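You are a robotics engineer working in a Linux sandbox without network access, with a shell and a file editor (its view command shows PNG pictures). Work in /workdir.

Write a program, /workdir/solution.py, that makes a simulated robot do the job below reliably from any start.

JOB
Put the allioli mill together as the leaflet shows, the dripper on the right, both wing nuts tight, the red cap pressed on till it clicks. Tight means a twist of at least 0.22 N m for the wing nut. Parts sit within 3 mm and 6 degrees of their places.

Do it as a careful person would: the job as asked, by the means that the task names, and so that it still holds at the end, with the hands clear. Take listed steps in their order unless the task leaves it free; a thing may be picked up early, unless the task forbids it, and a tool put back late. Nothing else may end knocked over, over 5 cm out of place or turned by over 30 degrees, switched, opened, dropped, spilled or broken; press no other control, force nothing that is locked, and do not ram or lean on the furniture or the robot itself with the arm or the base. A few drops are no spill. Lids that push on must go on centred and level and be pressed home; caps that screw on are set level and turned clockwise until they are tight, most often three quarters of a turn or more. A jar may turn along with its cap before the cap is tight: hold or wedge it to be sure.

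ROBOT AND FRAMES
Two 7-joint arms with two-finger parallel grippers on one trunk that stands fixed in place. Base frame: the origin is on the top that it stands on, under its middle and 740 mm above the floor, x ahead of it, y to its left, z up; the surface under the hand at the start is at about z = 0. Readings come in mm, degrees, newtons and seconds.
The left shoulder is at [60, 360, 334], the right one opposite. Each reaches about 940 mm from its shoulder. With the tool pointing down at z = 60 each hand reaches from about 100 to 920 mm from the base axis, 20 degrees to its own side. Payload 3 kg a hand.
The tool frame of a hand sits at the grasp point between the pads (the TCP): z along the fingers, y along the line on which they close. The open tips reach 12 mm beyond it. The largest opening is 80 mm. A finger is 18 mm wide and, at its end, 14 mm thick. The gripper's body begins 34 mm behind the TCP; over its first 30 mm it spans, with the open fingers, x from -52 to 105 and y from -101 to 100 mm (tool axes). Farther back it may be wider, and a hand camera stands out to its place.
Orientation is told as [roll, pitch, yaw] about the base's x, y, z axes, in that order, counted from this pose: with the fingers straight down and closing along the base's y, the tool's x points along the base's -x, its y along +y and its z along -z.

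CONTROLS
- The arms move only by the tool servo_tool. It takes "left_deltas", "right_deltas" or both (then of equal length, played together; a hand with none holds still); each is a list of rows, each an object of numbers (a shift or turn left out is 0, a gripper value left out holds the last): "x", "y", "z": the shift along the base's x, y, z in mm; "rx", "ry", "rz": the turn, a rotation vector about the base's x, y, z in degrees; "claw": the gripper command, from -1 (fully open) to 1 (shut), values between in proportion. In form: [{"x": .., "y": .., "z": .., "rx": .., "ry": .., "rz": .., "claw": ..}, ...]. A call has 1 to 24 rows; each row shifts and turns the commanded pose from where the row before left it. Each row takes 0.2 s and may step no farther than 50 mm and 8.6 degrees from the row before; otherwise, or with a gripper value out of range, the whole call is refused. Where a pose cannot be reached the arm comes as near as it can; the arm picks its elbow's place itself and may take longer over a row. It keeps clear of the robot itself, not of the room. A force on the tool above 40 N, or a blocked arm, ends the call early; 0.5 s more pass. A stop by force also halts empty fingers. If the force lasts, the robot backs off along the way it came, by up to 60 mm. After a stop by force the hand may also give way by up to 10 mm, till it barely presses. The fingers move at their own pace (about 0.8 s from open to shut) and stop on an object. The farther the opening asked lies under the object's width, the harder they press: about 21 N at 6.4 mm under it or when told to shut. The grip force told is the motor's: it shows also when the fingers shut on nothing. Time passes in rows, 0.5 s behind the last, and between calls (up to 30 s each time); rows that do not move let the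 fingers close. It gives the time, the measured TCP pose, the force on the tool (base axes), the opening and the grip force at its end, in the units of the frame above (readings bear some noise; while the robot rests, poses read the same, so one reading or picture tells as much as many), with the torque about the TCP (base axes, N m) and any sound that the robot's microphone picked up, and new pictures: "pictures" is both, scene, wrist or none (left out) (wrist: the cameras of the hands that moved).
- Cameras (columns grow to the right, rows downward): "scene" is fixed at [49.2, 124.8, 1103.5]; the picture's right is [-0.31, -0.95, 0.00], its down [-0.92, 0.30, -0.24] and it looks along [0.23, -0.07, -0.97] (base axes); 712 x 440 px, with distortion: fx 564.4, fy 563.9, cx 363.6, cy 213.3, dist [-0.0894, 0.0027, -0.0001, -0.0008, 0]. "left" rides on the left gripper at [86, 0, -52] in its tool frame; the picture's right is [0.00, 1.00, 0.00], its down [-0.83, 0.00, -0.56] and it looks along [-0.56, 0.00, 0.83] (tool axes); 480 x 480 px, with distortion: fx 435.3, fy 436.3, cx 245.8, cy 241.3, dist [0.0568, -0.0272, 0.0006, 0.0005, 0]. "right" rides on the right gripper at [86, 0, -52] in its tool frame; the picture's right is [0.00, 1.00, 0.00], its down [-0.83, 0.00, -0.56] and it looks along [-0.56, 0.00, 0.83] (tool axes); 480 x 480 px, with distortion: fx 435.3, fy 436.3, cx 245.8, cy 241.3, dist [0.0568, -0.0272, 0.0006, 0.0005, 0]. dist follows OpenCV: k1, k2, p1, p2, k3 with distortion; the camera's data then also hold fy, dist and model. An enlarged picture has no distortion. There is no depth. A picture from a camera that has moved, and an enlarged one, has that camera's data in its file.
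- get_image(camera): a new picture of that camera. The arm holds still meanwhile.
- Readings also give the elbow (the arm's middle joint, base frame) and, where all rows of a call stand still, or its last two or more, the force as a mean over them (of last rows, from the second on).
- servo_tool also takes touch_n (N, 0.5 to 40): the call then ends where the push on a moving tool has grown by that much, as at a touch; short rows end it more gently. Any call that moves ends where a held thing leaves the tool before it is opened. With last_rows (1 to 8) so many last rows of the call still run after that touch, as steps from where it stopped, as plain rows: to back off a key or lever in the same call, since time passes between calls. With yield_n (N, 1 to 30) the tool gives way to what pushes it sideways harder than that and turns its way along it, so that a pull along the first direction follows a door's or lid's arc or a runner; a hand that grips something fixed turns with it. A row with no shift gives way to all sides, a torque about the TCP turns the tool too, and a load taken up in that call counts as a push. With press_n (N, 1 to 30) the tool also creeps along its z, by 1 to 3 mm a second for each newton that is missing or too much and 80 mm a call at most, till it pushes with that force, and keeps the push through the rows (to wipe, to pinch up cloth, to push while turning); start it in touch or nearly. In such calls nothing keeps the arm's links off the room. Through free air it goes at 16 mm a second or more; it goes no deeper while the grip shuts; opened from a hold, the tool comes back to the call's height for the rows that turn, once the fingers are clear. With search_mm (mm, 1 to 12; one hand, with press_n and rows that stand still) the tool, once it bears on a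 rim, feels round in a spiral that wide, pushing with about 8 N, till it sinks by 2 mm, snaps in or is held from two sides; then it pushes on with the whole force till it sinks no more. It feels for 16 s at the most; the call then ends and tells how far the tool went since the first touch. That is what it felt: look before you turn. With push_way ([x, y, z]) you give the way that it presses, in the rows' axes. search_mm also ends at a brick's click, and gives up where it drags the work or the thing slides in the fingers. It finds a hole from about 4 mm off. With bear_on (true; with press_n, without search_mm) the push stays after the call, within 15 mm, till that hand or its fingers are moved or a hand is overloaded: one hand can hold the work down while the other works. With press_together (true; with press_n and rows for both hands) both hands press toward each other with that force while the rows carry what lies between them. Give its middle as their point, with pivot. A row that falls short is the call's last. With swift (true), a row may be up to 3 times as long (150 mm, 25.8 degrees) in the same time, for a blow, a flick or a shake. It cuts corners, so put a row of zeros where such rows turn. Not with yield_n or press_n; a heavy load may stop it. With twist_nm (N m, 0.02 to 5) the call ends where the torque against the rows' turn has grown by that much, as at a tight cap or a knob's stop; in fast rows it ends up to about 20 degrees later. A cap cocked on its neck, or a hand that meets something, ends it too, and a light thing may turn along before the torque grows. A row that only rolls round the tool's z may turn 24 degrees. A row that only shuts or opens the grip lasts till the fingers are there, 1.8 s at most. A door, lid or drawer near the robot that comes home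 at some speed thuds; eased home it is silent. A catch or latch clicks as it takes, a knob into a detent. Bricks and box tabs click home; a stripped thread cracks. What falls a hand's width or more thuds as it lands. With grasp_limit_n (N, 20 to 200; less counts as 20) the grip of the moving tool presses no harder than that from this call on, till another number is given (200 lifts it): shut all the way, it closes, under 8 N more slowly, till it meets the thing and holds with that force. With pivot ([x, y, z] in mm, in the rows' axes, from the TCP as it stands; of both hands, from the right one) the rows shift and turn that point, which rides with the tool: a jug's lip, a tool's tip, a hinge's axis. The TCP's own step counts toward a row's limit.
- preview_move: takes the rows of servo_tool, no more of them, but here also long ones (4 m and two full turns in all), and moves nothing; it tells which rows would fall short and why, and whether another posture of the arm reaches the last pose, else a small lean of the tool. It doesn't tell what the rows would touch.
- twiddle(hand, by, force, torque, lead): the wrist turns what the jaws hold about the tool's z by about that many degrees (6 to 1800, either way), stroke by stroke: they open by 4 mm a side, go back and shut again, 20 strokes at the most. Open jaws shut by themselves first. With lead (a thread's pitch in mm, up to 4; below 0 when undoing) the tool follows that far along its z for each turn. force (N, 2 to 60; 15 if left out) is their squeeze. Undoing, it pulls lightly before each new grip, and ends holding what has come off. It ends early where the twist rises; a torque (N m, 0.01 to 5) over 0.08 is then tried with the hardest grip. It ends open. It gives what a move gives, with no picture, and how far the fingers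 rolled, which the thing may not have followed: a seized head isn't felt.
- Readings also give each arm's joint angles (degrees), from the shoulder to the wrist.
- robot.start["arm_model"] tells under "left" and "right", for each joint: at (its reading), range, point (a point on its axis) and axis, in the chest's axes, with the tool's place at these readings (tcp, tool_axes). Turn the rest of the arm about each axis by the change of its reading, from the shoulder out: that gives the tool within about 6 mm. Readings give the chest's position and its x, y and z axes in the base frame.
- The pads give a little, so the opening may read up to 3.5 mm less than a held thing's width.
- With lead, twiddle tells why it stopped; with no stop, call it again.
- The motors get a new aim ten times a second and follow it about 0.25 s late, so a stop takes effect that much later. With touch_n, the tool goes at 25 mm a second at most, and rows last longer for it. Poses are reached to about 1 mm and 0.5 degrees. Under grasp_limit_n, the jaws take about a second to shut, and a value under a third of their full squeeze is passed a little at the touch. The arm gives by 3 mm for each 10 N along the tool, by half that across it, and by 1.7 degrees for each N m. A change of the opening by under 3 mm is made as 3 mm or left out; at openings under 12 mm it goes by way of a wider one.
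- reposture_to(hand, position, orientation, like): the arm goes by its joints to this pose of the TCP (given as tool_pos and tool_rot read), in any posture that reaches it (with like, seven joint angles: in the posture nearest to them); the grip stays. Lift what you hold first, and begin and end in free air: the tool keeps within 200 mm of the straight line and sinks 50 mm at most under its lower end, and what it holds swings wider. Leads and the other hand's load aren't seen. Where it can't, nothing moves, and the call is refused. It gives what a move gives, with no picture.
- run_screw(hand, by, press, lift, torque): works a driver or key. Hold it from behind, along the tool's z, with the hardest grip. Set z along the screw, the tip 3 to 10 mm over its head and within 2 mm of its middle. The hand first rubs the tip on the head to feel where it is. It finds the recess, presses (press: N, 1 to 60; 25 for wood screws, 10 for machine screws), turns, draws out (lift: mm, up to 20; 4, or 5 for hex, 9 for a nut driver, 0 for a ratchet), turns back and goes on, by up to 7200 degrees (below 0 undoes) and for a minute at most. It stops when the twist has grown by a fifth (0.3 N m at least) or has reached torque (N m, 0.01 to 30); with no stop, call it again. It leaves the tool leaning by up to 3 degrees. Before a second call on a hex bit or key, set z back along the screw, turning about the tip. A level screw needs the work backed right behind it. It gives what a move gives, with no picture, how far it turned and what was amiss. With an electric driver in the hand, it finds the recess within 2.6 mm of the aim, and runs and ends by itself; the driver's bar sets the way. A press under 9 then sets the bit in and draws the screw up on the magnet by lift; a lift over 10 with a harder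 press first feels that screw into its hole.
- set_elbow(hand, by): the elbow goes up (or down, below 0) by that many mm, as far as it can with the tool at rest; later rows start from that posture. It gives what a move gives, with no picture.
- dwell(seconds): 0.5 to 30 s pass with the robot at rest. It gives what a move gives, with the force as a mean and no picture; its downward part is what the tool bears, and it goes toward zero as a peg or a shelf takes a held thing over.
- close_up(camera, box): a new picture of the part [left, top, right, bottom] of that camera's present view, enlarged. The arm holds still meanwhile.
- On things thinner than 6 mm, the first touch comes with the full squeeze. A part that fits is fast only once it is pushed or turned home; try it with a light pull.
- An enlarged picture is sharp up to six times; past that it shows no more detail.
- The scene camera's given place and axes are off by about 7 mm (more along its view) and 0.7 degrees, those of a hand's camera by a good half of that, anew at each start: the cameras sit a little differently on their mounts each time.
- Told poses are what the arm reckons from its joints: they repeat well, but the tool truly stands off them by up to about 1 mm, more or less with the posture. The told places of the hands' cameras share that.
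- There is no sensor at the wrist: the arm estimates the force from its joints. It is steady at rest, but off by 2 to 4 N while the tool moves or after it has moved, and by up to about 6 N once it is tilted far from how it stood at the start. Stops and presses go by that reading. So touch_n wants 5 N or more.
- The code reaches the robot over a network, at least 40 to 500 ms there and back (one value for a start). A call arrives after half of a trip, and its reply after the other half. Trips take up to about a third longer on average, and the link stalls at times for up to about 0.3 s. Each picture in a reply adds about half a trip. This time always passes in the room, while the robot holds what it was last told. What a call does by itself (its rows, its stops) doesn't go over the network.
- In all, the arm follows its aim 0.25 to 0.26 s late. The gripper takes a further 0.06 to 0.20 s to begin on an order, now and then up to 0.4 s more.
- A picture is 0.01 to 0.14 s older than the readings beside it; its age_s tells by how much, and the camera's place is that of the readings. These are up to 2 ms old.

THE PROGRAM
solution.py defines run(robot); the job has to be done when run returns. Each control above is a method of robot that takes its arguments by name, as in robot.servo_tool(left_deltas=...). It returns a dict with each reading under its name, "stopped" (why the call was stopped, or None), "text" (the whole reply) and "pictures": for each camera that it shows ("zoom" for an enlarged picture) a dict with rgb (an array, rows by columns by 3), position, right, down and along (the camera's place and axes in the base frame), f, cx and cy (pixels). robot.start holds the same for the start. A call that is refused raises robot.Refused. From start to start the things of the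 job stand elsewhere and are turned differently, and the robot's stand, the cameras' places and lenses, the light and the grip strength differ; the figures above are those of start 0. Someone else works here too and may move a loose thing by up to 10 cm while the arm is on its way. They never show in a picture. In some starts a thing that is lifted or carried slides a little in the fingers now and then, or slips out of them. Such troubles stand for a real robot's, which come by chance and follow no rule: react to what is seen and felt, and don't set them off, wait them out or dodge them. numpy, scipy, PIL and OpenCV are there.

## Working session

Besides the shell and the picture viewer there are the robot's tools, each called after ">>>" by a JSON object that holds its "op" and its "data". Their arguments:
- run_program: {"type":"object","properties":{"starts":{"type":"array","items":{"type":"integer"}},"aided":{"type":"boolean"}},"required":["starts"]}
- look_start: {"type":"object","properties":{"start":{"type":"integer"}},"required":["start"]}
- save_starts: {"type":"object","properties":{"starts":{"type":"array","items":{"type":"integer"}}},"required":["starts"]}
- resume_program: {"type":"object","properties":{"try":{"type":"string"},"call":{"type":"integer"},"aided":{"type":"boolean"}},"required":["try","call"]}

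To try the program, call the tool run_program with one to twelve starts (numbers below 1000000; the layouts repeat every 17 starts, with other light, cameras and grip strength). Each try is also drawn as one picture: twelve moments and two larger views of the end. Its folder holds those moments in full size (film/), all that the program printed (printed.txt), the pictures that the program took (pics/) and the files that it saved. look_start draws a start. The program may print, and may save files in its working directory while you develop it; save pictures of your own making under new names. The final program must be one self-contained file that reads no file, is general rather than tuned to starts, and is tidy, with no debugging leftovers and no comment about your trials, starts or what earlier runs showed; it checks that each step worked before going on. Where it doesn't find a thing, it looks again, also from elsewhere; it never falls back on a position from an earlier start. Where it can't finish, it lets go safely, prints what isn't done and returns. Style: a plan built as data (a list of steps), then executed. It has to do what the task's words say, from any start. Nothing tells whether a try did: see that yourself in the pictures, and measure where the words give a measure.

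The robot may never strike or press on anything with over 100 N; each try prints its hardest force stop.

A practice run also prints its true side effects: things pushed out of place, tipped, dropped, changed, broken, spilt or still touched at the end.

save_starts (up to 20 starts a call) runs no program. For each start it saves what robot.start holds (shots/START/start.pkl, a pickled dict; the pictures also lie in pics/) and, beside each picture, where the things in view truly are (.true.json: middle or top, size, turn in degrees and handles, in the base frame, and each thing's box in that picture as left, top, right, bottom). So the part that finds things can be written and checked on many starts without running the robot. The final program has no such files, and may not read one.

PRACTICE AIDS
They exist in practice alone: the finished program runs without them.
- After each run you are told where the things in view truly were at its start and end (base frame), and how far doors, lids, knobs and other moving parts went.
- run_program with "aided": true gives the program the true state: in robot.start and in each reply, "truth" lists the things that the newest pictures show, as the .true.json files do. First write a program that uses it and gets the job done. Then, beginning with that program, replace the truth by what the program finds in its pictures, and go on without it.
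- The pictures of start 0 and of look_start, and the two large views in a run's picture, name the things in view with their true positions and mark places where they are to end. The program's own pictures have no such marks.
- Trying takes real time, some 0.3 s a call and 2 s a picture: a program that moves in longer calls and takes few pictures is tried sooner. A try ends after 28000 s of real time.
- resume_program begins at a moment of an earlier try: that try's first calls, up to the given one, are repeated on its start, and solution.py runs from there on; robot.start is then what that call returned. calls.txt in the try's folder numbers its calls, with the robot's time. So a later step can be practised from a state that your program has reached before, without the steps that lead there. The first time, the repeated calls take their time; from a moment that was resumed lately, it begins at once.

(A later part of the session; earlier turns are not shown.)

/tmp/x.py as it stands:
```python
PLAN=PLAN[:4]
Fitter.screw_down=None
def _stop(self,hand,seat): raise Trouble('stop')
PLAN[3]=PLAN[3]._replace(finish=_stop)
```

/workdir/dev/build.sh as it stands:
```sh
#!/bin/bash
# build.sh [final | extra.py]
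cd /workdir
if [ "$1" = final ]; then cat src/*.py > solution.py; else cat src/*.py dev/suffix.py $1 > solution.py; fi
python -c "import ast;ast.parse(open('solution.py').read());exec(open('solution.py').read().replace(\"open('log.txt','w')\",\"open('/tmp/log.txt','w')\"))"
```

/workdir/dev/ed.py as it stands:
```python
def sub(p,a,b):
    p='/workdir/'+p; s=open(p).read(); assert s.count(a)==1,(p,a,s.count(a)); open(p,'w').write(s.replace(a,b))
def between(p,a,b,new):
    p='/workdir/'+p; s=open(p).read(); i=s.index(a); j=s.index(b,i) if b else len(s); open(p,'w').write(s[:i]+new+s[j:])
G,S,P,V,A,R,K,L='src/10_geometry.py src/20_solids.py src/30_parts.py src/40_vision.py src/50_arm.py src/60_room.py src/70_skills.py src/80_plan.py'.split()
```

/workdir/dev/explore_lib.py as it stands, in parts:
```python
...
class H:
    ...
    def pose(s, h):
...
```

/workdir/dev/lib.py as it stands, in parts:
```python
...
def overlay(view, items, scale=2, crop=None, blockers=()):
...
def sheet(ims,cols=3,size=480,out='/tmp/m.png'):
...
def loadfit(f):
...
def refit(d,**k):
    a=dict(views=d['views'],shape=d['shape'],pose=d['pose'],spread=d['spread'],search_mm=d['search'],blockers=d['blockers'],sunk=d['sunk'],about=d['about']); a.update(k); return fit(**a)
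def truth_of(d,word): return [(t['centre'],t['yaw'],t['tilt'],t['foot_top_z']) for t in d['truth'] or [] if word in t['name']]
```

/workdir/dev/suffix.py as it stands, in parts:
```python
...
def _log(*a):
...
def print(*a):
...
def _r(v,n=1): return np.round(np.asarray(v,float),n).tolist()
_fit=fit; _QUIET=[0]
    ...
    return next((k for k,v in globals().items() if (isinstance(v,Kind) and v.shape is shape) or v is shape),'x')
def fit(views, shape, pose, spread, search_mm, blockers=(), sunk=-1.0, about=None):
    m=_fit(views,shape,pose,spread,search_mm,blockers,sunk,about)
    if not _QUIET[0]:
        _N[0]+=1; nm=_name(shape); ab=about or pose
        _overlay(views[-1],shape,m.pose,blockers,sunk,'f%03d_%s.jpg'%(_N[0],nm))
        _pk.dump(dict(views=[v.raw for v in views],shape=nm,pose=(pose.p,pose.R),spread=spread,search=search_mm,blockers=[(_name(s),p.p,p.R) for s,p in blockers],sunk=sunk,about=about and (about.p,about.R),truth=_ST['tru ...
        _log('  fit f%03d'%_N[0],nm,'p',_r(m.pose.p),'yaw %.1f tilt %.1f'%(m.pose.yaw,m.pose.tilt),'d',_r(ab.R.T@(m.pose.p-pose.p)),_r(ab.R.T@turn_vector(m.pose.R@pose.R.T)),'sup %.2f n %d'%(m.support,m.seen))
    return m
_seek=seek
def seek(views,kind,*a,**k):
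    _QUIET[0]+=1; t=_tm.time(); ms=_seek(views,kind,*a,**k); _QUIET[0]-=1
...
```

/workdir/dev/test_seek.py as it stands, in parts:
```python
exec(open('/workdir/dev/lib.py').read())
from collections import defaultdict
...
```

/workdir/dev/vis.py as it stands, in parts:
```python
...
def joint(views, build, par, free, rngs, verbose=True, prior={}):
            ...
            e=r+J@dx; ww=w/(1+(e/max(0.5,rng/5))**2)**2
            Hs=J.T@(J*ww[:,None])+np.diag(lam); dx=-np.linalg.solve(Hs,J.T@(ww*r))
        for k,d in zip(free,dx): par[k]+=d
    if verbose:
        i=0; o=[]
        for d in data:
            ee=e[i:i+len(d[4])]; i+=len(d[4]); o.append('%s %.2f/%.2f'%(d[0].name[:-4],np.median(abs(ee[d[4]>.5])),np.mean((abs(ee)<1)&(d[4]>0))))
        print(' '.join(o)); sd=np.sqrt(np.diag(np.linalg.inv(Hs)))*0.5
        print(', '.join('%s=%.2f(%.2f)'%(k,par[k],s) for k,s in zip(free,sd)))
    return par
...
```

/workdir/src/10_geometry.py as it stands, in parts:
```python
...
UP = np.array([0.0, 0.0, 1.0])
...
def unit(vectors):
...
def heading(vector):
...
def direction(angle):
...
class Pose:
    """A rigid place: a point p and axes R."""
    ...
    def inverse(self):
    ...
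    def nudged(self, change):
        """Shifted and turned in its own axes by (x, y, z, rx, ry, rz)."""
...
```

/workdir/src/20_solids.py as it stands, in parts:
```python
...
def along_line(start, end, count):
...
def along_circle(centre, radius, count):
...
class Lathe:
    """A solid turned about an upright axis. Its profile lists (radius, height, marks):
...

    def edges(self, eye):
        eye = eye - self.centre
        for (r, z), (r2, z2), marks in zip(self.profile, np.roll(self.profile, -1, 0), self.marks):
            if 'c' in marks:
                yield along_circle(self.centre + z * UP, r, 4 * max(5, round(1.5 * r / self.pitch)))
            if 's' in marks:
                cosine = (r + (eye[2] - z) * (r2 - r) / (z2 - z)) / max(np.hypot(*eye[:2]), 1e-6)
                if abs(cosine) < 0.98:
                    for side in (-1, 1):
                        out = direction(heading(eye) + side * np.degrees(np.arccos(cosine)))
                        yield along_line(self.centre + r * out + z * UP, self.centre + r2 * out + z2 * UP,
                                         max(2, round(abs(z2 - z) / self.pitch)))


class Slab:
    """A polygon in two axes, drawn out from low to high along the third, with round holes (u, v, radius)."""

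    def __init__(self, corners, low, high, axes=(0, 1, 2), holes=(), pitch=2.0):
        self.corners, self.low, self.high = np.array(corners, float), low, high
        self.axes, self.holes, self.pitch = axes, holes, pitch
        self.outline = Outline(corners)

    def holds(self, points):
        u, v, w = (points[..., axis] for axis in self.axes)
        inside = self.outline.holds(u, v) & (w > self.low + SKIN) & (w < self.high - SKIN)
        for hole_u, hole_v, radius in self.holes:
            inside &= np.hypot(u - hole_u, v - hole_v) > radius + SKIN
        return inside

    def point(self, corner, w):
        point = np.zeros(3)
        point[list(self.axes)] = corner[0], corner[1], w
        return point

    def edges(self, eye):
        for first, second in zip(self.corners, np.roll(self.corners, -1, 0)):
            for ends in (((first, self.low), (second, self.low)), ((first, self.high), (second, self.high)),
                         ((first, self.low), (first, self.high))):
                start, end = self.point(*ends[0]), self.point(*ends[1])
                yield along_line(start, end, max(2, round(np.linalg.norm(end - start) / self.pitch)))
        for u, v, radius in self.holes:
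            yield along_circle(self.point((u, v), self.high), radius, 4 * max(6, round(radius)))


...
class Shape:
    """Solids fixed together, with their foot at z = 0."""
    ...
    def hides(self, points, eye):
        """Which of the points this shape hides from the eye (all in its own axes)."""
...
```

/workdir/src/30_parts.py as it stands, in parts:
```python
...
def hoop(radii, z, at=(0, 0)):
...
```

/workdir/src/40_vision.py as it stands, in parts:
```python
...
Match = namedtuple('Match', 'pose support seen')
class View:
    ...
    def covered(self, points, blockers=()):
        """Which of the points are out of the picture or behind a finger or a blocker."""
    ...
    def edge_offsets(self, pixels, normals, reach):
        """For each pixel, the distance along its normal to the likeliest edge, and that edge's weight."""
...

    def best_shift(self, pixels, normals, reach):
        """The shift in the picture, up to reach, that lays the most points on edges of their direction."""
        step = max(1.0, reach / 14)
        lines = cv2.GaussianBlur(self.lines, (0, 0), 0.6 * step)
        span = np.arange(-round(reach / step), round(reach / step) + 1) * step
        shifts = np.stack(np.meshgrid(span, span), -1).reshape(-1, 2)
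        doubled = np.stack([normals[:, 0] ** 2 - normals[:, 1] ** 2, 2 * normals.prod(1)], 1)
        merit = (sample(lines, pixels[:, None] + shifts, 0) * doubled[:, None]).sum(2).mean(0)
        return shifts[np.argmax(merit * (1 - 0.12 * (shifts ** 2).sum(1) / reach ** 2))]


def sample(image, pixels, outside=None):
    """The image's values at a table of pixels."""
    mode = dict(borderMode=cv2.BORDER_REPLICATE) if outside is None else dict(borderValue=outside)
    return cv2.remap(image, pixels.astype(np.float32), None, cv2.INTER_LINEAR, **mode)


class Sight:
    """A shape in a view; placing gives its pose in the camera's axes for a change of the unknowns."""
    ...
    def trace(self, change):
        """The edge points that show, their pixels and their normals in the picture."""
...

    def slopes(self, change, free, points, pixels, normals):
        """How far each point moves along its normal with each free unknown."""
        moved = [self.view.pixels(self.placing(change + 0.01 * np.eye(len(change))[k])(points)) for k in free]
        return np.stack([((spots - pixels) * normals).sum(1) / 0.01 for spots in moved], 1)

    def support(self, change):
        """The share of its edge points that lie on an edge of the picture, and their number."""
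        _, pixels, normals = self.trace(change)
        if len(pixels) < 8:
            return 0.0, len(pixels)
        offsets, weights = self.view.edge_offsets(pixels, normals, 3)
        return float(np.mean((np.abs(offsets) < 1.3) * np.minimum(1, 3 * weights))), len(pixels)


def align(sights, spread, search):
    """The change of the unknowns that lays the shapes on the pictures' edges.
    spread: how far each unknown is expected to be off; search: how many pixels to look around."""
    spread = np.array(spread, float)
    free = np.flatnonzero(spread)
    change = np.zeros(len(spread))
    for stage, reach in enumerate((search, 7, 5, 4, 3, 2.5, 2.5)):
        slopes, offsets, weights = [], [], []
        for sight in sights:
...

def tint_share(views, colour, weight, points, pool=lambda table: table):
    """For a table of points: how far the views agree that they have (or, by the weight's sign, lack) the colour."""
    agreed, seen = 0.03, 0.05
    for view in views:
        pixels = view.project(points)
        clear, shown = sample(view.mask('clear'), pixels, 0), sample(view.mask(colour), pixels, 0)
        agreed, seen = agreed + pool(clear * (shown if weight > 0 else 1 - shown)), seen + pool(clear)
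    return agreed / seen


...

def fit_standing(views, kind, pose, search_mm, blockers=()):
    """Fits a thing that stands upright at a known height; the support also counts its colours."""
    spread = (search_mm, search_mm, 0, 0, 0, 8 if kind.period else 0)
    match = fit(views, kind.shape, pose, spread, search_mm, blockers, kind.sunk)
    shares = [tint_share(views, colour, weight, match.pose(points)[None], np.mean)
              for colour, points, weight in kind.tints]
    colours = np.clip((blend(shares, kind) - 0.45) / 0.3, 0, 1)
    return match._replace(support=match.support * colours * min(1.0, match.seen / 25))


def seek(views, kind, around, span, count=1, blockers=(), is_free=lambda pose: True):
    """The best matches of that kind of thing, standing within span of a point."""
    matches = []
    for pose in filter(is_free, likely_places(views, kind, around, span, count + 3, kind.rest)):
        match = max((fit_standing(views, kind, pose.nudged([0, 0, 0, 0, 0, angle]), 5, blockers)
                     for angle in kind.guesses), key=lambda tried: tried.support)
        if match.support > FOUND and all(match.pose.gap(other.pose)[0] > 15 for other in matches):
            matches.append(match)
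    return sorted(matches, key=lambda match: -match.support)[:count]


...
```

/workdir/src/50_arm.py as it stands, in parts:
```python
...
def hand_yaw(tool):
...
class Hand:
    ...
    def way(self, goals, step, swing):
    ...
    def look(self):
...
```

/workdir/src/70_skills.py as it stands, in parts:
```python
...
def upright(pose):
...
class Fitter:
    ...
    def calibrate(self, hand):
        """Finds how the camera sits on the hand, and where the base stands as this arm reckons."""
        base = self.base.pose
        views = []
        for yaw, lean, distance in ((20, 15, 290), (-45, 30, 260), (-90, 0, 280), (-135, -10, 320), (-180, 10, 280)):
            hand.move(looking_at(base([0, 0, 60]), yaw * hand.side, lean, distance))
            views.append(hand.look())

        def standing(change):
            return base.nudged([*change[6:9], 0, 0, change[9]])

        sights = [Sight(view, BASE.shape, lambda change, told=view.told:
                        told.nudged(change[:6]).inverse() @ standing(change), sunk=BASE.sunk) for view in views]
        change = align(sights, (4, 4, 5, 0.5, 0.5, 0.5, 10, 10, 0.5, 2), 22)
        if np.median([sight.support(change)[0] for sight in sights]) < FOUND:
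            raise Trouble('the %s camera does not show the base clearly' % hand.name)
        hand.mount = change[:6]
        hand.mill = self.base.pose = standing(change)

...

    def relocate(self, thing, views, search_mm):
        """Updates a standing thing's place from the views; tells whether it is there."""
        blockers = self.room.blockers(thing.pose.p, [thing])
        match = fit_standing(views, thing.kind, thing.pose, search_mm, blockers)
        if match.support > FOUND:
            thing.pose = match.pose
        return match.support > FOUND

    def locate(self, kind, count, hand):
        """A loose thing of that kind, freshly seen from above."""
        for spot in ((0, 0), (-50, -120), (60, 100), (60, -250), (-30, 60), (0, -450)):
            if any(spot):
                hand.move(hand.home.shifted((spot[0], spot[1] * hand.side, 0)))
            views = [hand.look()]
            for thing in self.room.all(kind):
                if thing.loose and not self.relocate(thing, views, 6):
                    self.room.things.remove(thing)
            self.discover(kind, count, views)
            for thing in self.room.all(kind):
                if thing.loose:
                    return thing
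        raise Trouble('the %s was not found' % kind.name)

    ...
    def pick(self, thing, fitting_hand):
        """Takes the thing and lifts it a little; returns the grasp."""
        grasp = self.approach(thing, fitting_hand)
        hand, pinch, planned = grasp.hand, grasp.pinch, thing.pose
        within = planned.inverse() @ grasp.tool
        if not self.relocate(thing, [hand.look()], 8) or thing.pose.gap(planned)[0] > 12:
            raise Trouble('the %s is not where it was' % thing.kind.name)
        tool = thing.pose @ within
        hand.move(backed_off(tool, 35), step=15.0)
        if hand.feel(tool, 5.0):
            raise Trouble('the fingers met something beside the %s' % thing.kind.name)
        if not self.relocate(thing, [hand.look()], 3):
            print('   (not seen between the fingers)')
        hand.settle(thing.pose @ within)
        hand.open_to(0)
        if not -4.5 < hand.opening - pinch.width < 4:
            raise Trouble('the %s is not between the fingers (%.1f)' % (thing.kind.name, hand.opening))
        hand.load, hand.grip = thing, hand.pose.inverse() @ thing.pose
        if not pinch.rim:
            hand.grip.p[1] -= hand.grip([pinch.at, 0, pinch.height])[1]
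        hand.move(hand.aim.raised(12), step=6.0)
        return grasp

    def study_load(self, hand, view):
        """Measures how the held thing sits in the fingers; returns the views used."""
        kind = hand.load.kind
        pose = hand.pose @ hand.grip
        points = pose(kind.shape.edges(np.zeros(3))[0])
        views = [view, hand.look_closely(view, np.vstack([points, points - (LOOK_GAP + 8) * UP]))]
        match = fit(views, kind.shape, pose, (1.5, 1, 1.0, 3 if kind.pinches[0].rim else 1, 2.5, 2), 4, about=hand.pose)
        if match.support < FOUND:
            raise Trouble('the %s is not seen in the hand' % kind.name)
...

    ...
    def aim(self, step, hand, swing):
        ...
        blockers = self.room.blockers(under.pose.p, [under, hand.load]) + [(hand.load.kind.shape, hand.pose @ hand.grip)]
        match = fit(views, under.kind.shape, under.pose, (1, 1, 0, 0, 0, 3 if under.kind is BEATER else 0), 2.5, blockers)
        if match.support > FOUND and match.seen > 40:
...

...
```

View /tmp/m.png

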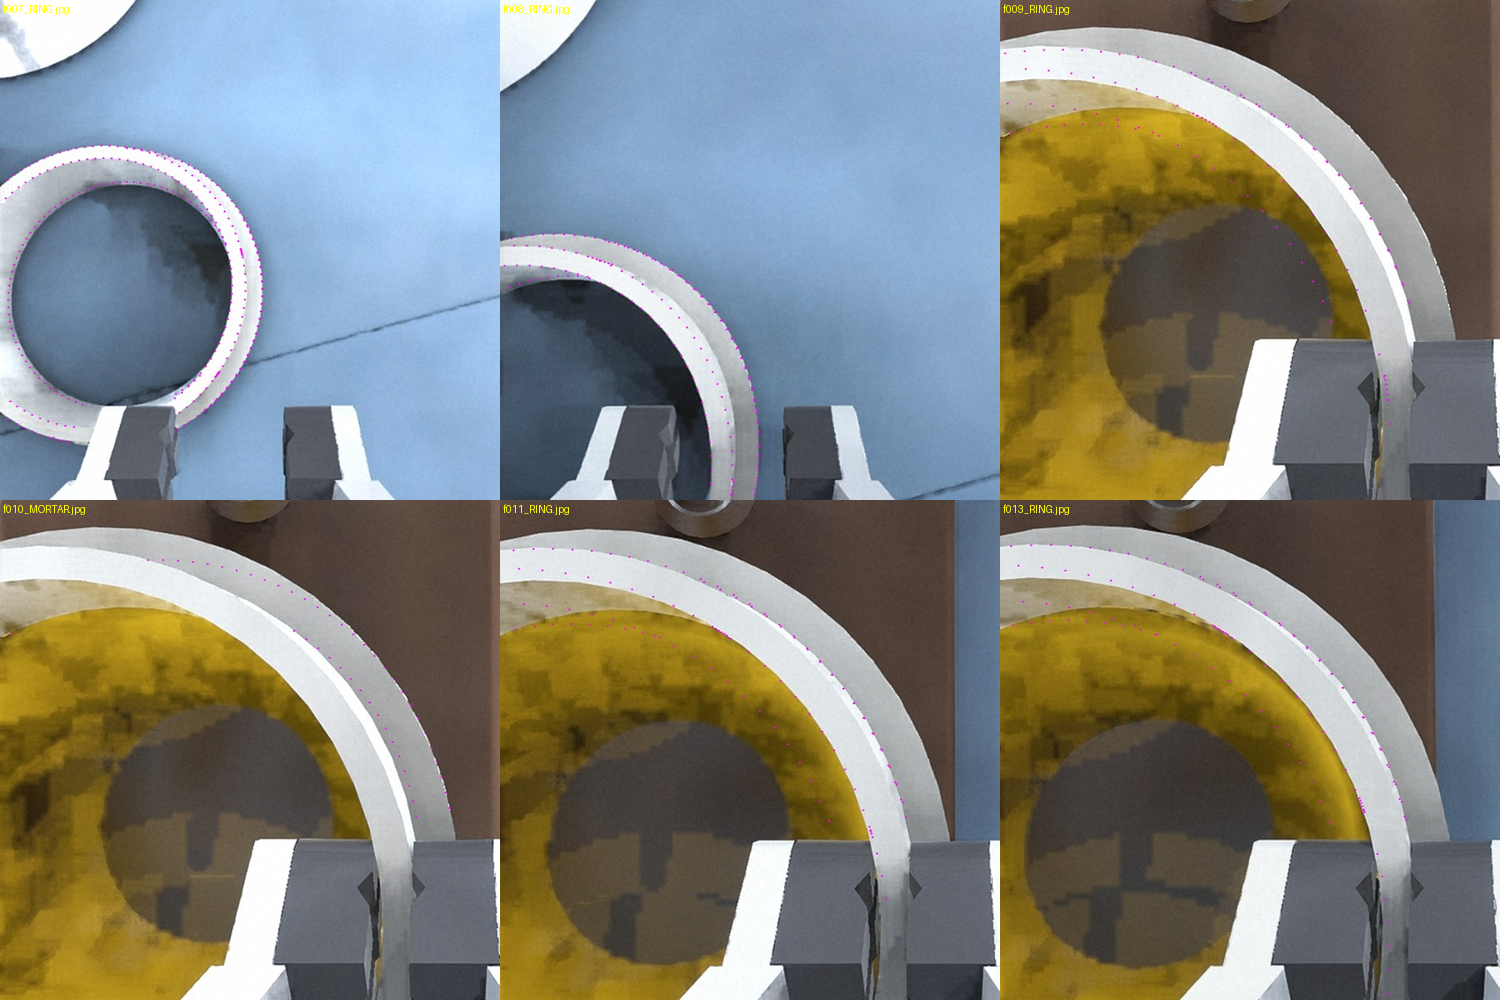

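```bash
cd /workdir && python - <<'E'
exec(open('/workdir/dev/ed.py').read())
between(V,'    def best_shift','def sample','''    def line_agreement(self, pixels, normals, blur):
        """For each column of pixels: how well its points lie on edges that run their way."""
        doubled = np.stack([normals[:, 0] ** 2 - normals[:, 1] ** 2, 2 * normals.prod(1)], 1).astype(np.float32)
        lines = sample(cv2.GaussianBlur(self.lines, (0, 0), blur), pixels, 0)
        return (1 + blur) * np.einsum('ptk,pk->t', lines, doubled) / len(pixels)


''')
between(V,'    def slopes(','    def support','''    def motion(self, change, spread, points, pixels):
        """How far each point moves in the picture when an unknown changes by its spread."""
        return np.stack([(self.view.pixels(self.placing(change + 0.01 * step)(points)) - pixels) / 0.01
                         for step in np.diag(spread)[spread > 0]], 2)

''')
between(V,'def align(','def tint_share','''def rough_change(sights, spread):
    """The change that lays the most points on edges of their direction, found by ever finer random tries."""
    traces, none = [], np.zeros(len(spread))
    for sight in sights:
        points, pixels, normals = (part[::len(part) // 160 + 1] for part in sight.trace(none))
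        if len(points) >= 8:
            traces.append((sight.view, pixels, normals, sight.motion(none, spread, points, pixels)))
    chance = np.random.default_rng(0)
    best = np.zeros((1, np.count_nonzero(spread)))
    for width in (1.0, 0.5, 0.25, 0.12, 0.06):
        count = 300 * best.shape[1]
        tries = np.vstack([best, chance.choice(best, count) + width * chance.normal(size=(count, best.shape[1]))])
        merit = np.zeros(len(tries))
        for view, pixels, normals, motion in traces:
            travel = np.linalg.norm(np.einsum('pku,pk->pu', motion, normals), axis=1).mean()
            moved = pixels[:, None] + (motion @ tries.T).transpose(0, 2, 1)
            merit += view.line_agreement(moved, normals, max(0.8, 0.18 * width * travel)) * min(1, len(pixels) / 60)
        best = tries[np.argsort(-merit / (1 + 0.02 * (tries ** 2).sum(1)))[:30]]
    none[spread > 0] = best[0] * spread[spread > 0]
    return none


def align(sights, spread):
    """The change of the unknowns that lays the shapes on the pictures' edges.
    spread: how far each unknown is expected to be off."""
    spread = np.array(spread, float)
    free = spread > 0
    change = rough_change(sights, spread)
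    for reach in (6, 4, 3, 2.5, 2.5):
        slopes, offsets, weights = [], [], []
        for sight in sights:
            points, pixels, normals = sight.trace(change)
            if len(points) >= 8:
                found = sight.view.edge_offsets(pixels, normals, reach)
                slopes.append(np.einsum('pku,pk->pu', sight.motion(change, spread, points, pixels), normals))
                offsets.append(found[0])
                weights.append(found[1] * min(1.0, 60 / len(points)))
        if not slopes:
            break
        slopes, offsets, weights = np.vstack(slopes), np.concatenate(offsets), np.concatenate(weights)
        noise, step = max(0.6, reach / 4), np.zeros(free.sum())
        for _ in range(6):
            trust = weights / noise ** 2 / (1 + ((offsets - slopes @ step) / (1.3 * noise)) ** 2) ** 2
            step = np.linalg.solve(slopes.T @ (slopes * trust[:, None]) + np.eye(len(step)),
                                   slopes.T @ (trust * offsets) - change[free] / spread[free])
        change[free] += step * spread[free]
    return change


def fit(views, shape, pose, spread, blockers=(), sunk=-1.0, about=None):
    """The pose near the given one at which the shape matches the views; spread is in the axes of about."""
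    about = about or pose
    within = about.inverse() @ pose
    sights = [Sight(view, shape, lambda change, back=view.camera.inverse(): back @ about.nudged(change) @ within,
                    blockers, sunk) for view in views]
    change = align(sights, spread)
    supports, counts = np.array([sight.support(change) for sight in sights]).T
    support = float(supports @ counts / max(counts.sum(), 1))
    return Match(about.nudged(change) @ within, support, int(counts.sum()))


''')
sub(V,"""def fit_standing(views, kind, pose, search_mm, blockers=()):""","""def fit_standing(views, kind, pose, spread, blockers=()):""")
sub(V,"""    spread = (search_mm, search_mm, 0, 0, 0, 8 if kind.period else 0)
    match = fit(views, kind.shape, pose, spread, search_mm, blockers, kind.sunk)""","""    swing = min(15.0, 60 * spread / np.abs([kind.shape.low[0], kind.shape.high[0]]).max()) if kind.period else 0
    match = fit(views, kind.shape, pose, (spread, spread, 0, 0, 0, swing), blockers, kind.sunk)""")
sub(V,"angle]), 5, blockers)","angle]), 4, blockers)")
sub(K,"10, 10, 0.5, 2), 22)","6, 6, 0.5, 1))")
sub(K,"def relocate(self, thing, views, search_mm):","def relocate(self, thing, views, spread):")
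sub(K,"thing.pose, search_mm, blockers)","thing.pose, spread, blockers)")
sub(K,"self.relocate(thing, views, 6)","self.relocate(thing, views, 3)")
sub(K,"[hand.look()], 8)","[hand.look()], 3)")
sub(K,"[hand.look()], 3):\n            print","[hand.look()], 1):\n            print")
sub(K,"match = fit(views, kind.shape, pose, (1.5, 1, 1.0, 3 if kind.pinches[0].rim else 1, 2.5, 2), 4, about=hand.pose)",
"""spread = (1, 1, 1, 2, 2, 3) if kind.pinches[0].rim else (1, 0.5, 1, 0.7, 2, 1.5)
        match = fit(views, kind.shape, pose, spread, about=Pose.upright(*hand.pose.p, hand_yaw(hand.pose)))""")
sub(K,"else 0), 2.5, blockers)","else 0), blockers)")
D='dev/suffix.py'
sub(D,"def fit(views, shape, pose, spread, search_mm, blockers=(), sunk=-1.0, about=None):\n    m=_fit(views,shape,pose,spread,search_mm,blockers,sunk,about)","def fit(views, shape, pose, spread, blockers=(), sunk=-1.0, about=None):\n    m=_fit(views,shape,pose,spread,blockers,sunk,about)")
sub(D,"search=search_mm,","")
sub(D,"_seek=seek\n","""_align=align
def align(sights,spread):
    c=_align(sights,spread)
    if len(spread)>6:
        _N[0]+=1; _pk.dump(dict(views=[s.view.raw for s in sights],base=[(p.p,p.R) for p in [sights[0].view.told@sights[0].placing(np.zeros(len(spread)))]][0],change=c),open('c%03d.pkl'%_N[0],'wb'))
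        _log('  calib support',_r([s.support(c)[0] for s in sights],2))
    return c
_seek=seek
""")
sub('dev/lib.py',"search_mm=d['search'],","")
E
cat > /tmp/t.py <<'E'
exec(open('/workdir/dev/lib.py').read())
ims=[]
for f,w in (('015_start3/f009','splash'),('015_start3/f011','splash'),('014_start3/f004','mortar'),('014_start3/f006','mortar'),('015_start3/f004','mortar'),('010_start3/f004','mortar')):
    d=loadfit('/workdir/runs/%s.pkl'%f); tool=d['views'][0].tool
    t=time.time(); m=refit(d,spread=(1,1,1,2,2,3),about=Pose.upright(*tool.p,hand_yaw(tool)))
    h=13 if w=='splash' else 31
    print(f,d['pose']([0,0,h]).round(1),'->',m.pose([0,0,h]).round(1),round(m.pose.tilt,1),round(m.support,2),truth_of(d,w),round(time.time()-t,2))
    ims.append(overlay(d['views'][0],[(d['shape'],m.pose)]))
sheet(ims,3,520)
E
python /tmp/t.py
```

```text
015_start3/f009 [301.2  -1.  106.9] -> [302.9   2.5 107. ] 0.9 0.87 [([302.0, 3.0, 108.0], -155.0, 1, [94.0, 123.0])] 0.08
015_start3/f011 [299.7   0.  107.3] -> [2.994e+02 2.000e-01 1.071e+02] 0.5 0.54 [([303.0, 3.0, 106.0], -156.0, 3, [90.0, 122.0])] 0.08
014_start3/f004 [3.014e+02 1.000e-01 7.010e+01] -> [3.033e+02 3.000e-01 6.670e+01] 2.7 0.8 [([303.0, 1.0, 70.0], -95.0, 1, [37.0, 102.0])] 0.04
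014_start3/f006 [301.   -1.3  70. ] -> [302.   -1.3  68.6] 0.9 0.75 [([302.0, -1.0, 72.0], -94.0, 1, [40.0, 104.0])] 0.04
015_start3/f004 [300.8  -0.   69.9] -> [301.9   3.4  68.1] 3.1 0.7 [([302.0, 1.0, 69.0], -95.0, 1, [36.0, 101.0])] 0.07
010_start3/f004 [301.1  -1.4  69.7] -> [303.9  -4.6  64. ] 8.3 0.45 [([303.0, -5.0, 64.0], -111.0, 10, [21.0, 108.0])] 0.04
```

View /tmp/m.png

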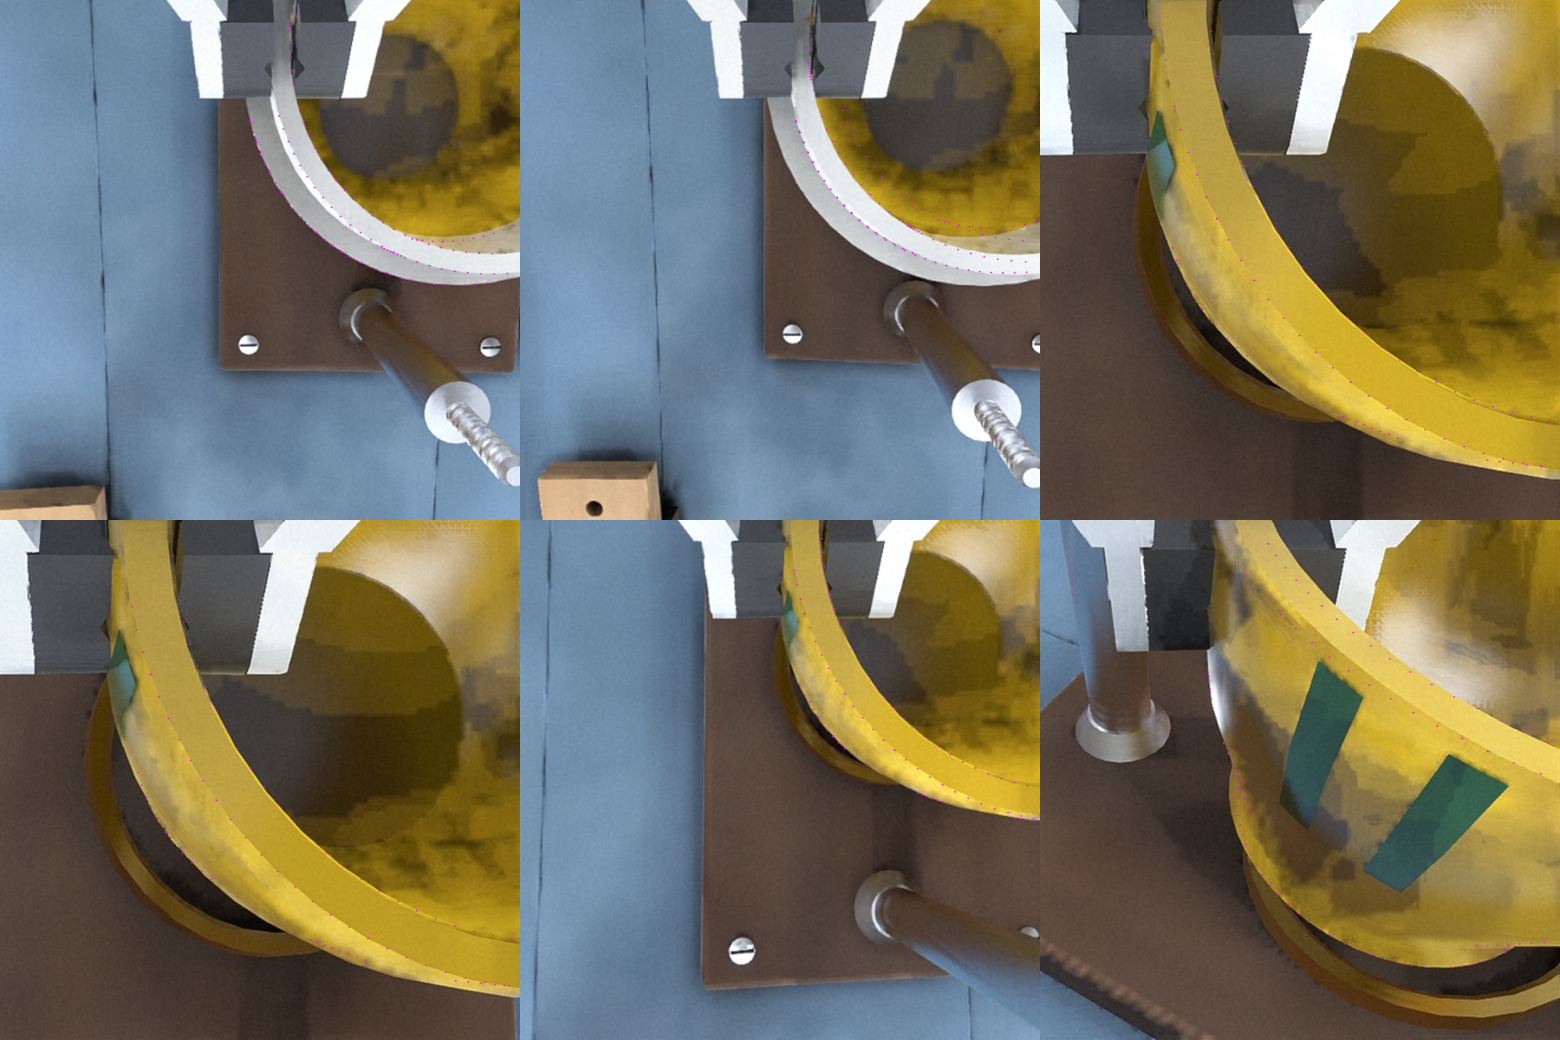

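```bash
cd /workdir && cat > dev/refine.py <<'E'
exec(open('/workdir/dev/lib.py').read())
np.set_printoptions(suppress=True,linewidth=200)
def refine(build,p0,groups,sig=2.0,reaches=(10,7,5,4,3,3,2.5,2.5),sunk=-1,show=None):
    """groups: list of dict(views,pose,spread,blockers)"""
    names=list(p0); x0=np.array([p0[k] if np.isscalar(p0[k]) else p0[k][0] for k in names],float); x=x0.copy(); n=len(x)
    sg=np.array([sig if np.isscalar(p0[k]) else p0[k][1] for k in names])
    ch=[np.zeros(6) for g in groups]
    for reach in reaches:
        sh=build(**dict(zip(names,x))); shs=[build(**dict(zip(names,x+1e-4*np.eye(n)[k]))) for k in range(n)]
        J=[];O=[];W=[]
        for gi,g in enumerate(groups):
            for v in g['views']:
                pl=lambda c:v.camera.inverse()@g['pose'].nudged(c)
                pose=pl(ch[gi]); eye=pose.inverse().p; pts,tg=sh.edges(eye)
                ok=pts[:,2]>g.get('sunk',sunk); ok[ok]=~v.covered((v.camera@pose)(pts[ok]),g.get('blockers',())); ok[ok]=~sh.hides(pts[ok],eye)
                if ok.sum()<8: continue
                px=v.pixels(pose(pts[ok])); al=unit(v.pixels(pose(pts[ok]+0.1*tg[ok]))-px); nr=al[:,::-1]*(1,-1)
                o,w=v.edge_offsets(px,nr,reach); j=np.zeros((len(px),n+6*len(groups)))
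                for k in range(n):
                    q=shs[k].edges(eye)[0]
                    if len(q)==len(pts): j[:,k]=((v.pixels(pose(q[ok]))-px)*nr).sum(1)/1e-4
                for k in range(6): j[:,n+6*gi+k]=((v.pixels(pl(ch[gi]+0.01*np.eye(6)[k])(pts[ok]))-px)*nr).sum(1)/0.01
                J.append(j);O.append(o);W.append(w*min(1,150/len(px)))
        J=np.vstack(J);O=np.concatenate(O);W=np.concatenate(W)
        S=np.concatenate([sg]+[np.maximum(g['spread'],1e-3) for g in groups]); cur=np.concatenate([x-x0]+ch); st=np.zeros(len(S)); noise=max(0.8,reach/3.5)
        for _ in range(8):
            t=W/noise**2/(1+((O-J@st)/(1.3*noise))**2)**2/3
            H=J.T@(J*t[:,None])+np.diag(S**-2); st=np.linalg.solve(H,J.T@(t*O)-cur/S**2)
        x+=st[:n]
        for gi in range(len(groups)): ch[gi]+=st[n+6*gi:n+6*gi+6]
    sd=np.sqrt(np.diag(np.linalg.inv(H)))[:n]
    print(', '.join('%s=%.2f(%.2f)'%a for a in zip(names,x,sd)),'inliers %.2f'%np.mean(np.abs(O)<1.3))
    sh=build(**dict(zip(names,x))); ims=[]
    for gi,g in enumerate(groups):
        if show is not None and gi in show:
            ims.append(overlay(g['views'][-1],[(sh,g['pose'].nudged(ch[gi]),g.get('sunk',sunk))],blockers=g.get('blockers',())))
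    if ims: sheet(ims,3,520)
    return dict(zip(names,x)),ch
E
cat > /tmp/t.py <<'E'
exec(open('/workdir/dev/refine.py').read())
def build(fr,fz,ro,ri,r50,r30,rf,zf):
    return Shape(Lathe([(0, 0, ''), (rf, 0, 'cs'), (rf, zf, 's'), (r30, 30, 's'), (r50, 50, 's'), (ro, 62, 'c'),
                 (ri, 62, 'c'), (44, 48, ''), (38,30,''),(fr, fz, 'c'), (0, fz, '')], pitch=1.5))
G=[]
for r in ('010','013','014','015'):
    for k in (1,2,3):
        d=loadfit('/workdir/runs/%s_start3/f%03d.pkl'%(r,k)); G.append(dict(views=d['views'],pose=Pose([227.8,225.8,0]),spread=(0.6,0.6,0.3,0,0,0)))
x,ch=refine(build,dict(fr=(24,4),fz=(12,4),ro=51.5,ri=45.9,r50=50.4,r30=45.5,rf=34.5,zf=8),G,reaches=(20,14,10,7,5,4,3,3,2.5),show=(0,1,2,5,7,8))
print(np.round(ch,1)[:,:3])
E
python /tmp/t.py
```

```text
fr=25.98(0.06), fz=13.85(0.11), ro=51.01(0.05), ri=45.84(0.05), r50=51.35(0.08), r30=46.01(0.08), rf=34.50(2.00), zf=8.10(0.47) inliers 0.90
[[ 0.4 -0.3  0. ]
 [-0.6  0.1 -0.1]
 [-0.1  0.7  0.2]
 [ 0.2 -0.4  0.1]
 [-0.   0.1  0.1]
 [ 0.5  0.6  0.4]
 [ 0.5 -0.5  0.1]
 [-0.  -0.2 -0. ]
 [-0.1  0.1  0.1]
 [ 0.3 -0.5  0.1]
 [-0.1 -0.1  0. ]
 [ 0.2 -0.   0. ]]
```

View /tmp/m.png

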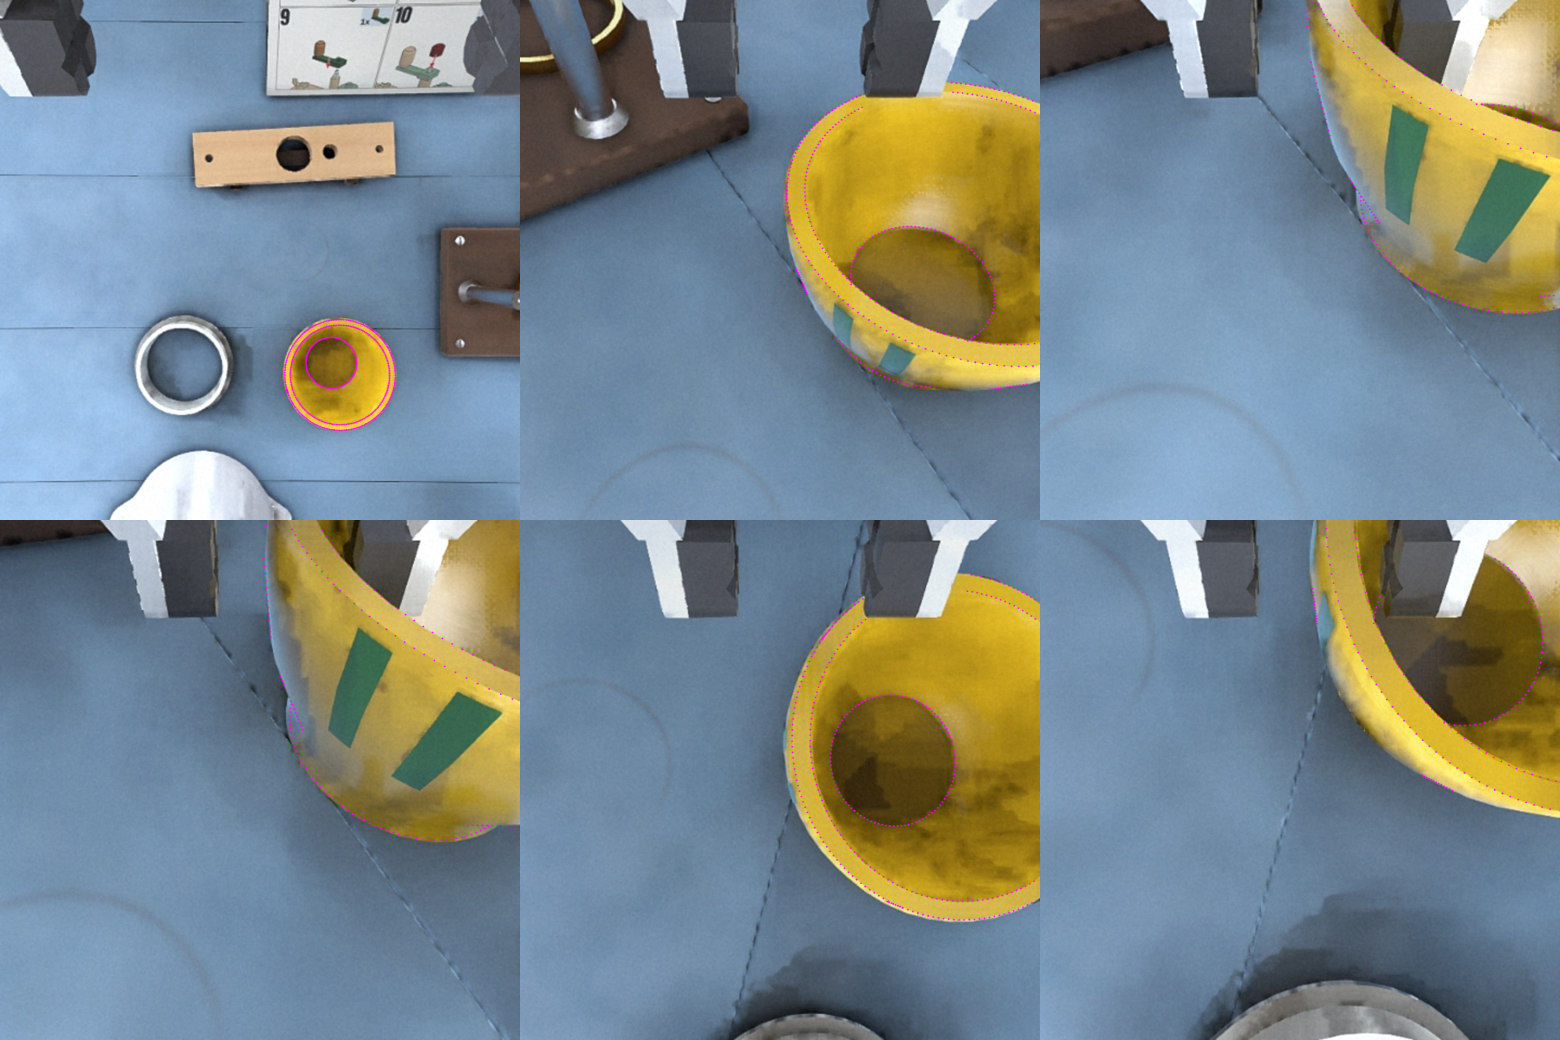

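```bash
cd /workdir && python - <<'E'
exec(open('/workdir/dev/ed.py').read())
between(S,"    def edges(self, eye):\n        eye = eye - self.centre","class Slab",'''    def edges(self, eye):
        eye = eye - self.centre
        sides = np.roll(self.profile, -1, 0) - self.profile
        for index, ((r, z), (dr, dz), marks) in enumerate(zip(self.profile, sides, self.marks)):
            if 'c' in marks or 'o' in marks:
                points, tangents = along_circle(z * UP, r, 4 * max(5, round(1.5 * r / self.pitch)))
                outward, upward = (eye - points) @ np.diag([1, 1, 0]) * points / r, eye[2] - z
                facing = [outward.sum(1) * side[1] > upward * side[0] for side in (sides[index - 1], sides[index])]
                shown = (facing[0] != facing[1]) | ('c' in marks)
                yield self.centre + points[shown], tangents[shown]
            if 's' in marks:
                cosine = (r + (eye[2] - z) * dr / dz) / max(np.hypot(*eye[:2]), 1e-6)
                for side in (-1, 1) if abs(cosine) < 0.98 else ():
                    out = direction(heading(eye) + side * np.degrees(np.arccos(cosine)))
                    start = self.centre + r * out + z * UP
                    yield along_line(start, start + dr * out + dz * UP, max(2, round(abs(dz) / self.pitch)))


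''')
sub(S,"""'c' marks a circle that shows as an edge, 's' a side, up to the next point, whose outline shows.\"\"\"""","""'c' marks a circle that shows as an edge, 'o' one that shows only where it is the outline,
    and 's' a side, up to the next point, whose outline shows.\"\"\"""")
sub(S,"""                outward, upward = (eye - points) @ np.diag([1, 1, 0]) * points / r, eye[2] - z
                facing = [outward.sum(1) * side[1] > upward * side[0] for side in (sides[index - 1], sides[index])]""",
"""                outward = points[:, :2] @ eye[:2] / r - r
                facing = [outward * side[1] > (eye[2] - z) * side[0] for side in (sides[index - 1], sides[index])]""")
E
cat > /tmp/t.py <<'E'
exec(open('/workdir/dev/refine.py').read())
def build(fr,fz,ro,ri,r50,z50,r30,z30,rf,zf):
    return Shape(Lathe([(0, 0, ''), (rf, 0, 'cs'), (rf, zf, 's'), (r30, z30, 'os'), (r50, z50, 'os'), (ro, 62, 'c'),
                 (ri, 62, 'c'), (44, 48, ''), (38,30,''),(fr, fz, 'c'), (0, fz, '')], pitch=1.5))
G=[]
for r in ('010','013','014','015'):
    for k in (1,2,3):
        d=loadfit('/workdir/runs/%s_start3/f%03d.pkl'%(r,k)); G.append(dict(views=d['views'],pose=Pose([227.8,225.8,0]),spread=(0.6,0.6,0.3,0,0,0)))
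x,ch=refine(build,dict(fr=26,fz=14,ro=51,ri=45.9,r50=52,z50=52,r30=46,z30=30,rf=34.6,zf=8),G,reaches=(7,5,4,3,3,2.5))
def build(rb,rf,zf,rw,rt,rp,zl):
    return Shape(Lathe([(rb, 0, 'c'), (rp, 0, 'os'), (45, zl, ''), (rf, zl, 'os'), (rf, zf, 'c'), (rw, zf, 's'),
                 (rw, 26, 'c'), (rt, 26, 'c')], pitch=1.5))
G=[]
for r,k in (('014',8),('015',6),('015',7),('015',8)):
    d=loadfit('/workdir/runs/%s_start3/f%03d.pkl'%(r,k)); G.append(dict(views=d['views'],pose=Pose([224.4,378.2,0]),spread=(0.6,0.6,0.3,0,0,0)))
d=loadfit('/workdir/runs/015_start3/f009.pkl'); m=refit(d,spread=(1,1,1,2,2,3),about=Pose.upright(*d['views'][0].tool.p,hand_yaw(d['views'][0].tool)))
G.append(dict(views=d['views'],pose=m.pose,spread=(0.6,0.6,0.6,0.7,0.7,0)))
x,ch=refine(build,dict(rb=41.2,rf=51.1,zf=10,rw=45.7,rt=41.5,rp=44.5,zl=7),G,reaches=(10,7,5,4,3,3,2.5),show=(2,3,4))
print(np.round(ch,1))
E
python /tmp/t.py
```

```text
fr=26.04(0.06), fz=13.68(0.12), ro=51.10(0.05), ri=45.92(0.05), r50=51.00(0.11), z50=48.62(0.49), r30=46.05(0.19), z30=29.79(0.53), rf=35.40(0.09), zf=8.50(0.42) inliers 0.92
rb=40.39(0.07), rf=51.10(0.08), zf=9.65(0.33), rw=45.57(0.07), rt=41.45(0.07), rp=44.50(2.00), zl=7.81(1.07) inliers 0.94
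[[ 0.1 -0.5 -0.   0.  -0.   0. ]
 [-0.2 -0.6 -0.   0.  -0.   0. ]
 [-0.1  0.6 -0.  -0.  -0.  -0. ]
 [ 0.   0.6 -0.1 -0.  -0.   0. ]
 [ 0.  -0.   0.4 -0.3 -0.2 -0. ]]
```

View /tmp/m.png

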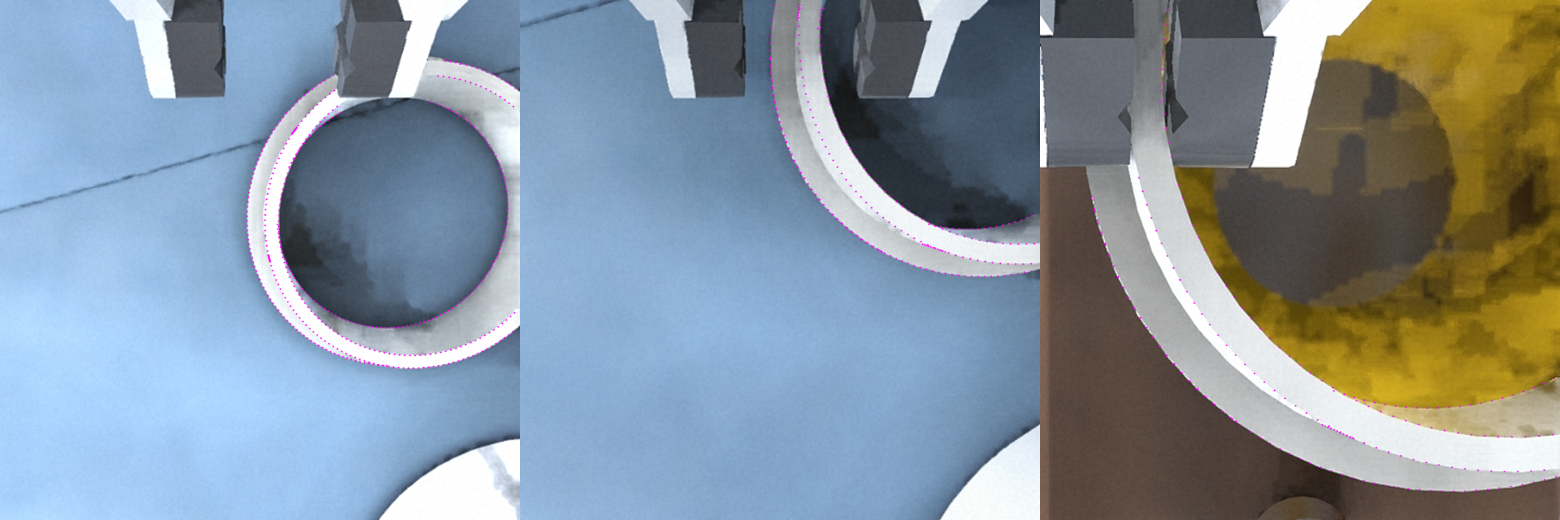

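```bash
cd /workdir && python - <<'E'
exec(open('/workdir/dev/ed.py').read())
between(P,"    Shape(Lathe([(0, 0, ''), (34.5, 0","    [('yellow', hoop([40, 48]","""    Shape(Lathe([(0, 0, ''), (35.4, 0, 'cs'), (35.4, 8.5, 's'), (46, 30, 'os'), (51, 49, 'os'), (51.7, 57, 'os'),
                 (51.1, 62, 'c'), (45.9, 62, 'c'), (44, 48, ''), (38, 30, ''), (26, 13.8, 'c'), (0, 13.8, '')])),
""")
between(P,"    Shape(Lathe([(41.5, 0, 'c')","    [('pale', hoop([43.6]","""    Shape(Lathe([(40.4, 0, 'c'), (44, 0, ''), (44.5, 7, ''), (51.1, 7, 'os'), (51.1, 9.7, 'c'), (45.6, 9.7, 's'),
                 (45.6, 26, 'c'), (41.5, 26, 'c')])),
""")
E
dev/build.sh /tmp/x.py
```

```text
(no output)
```

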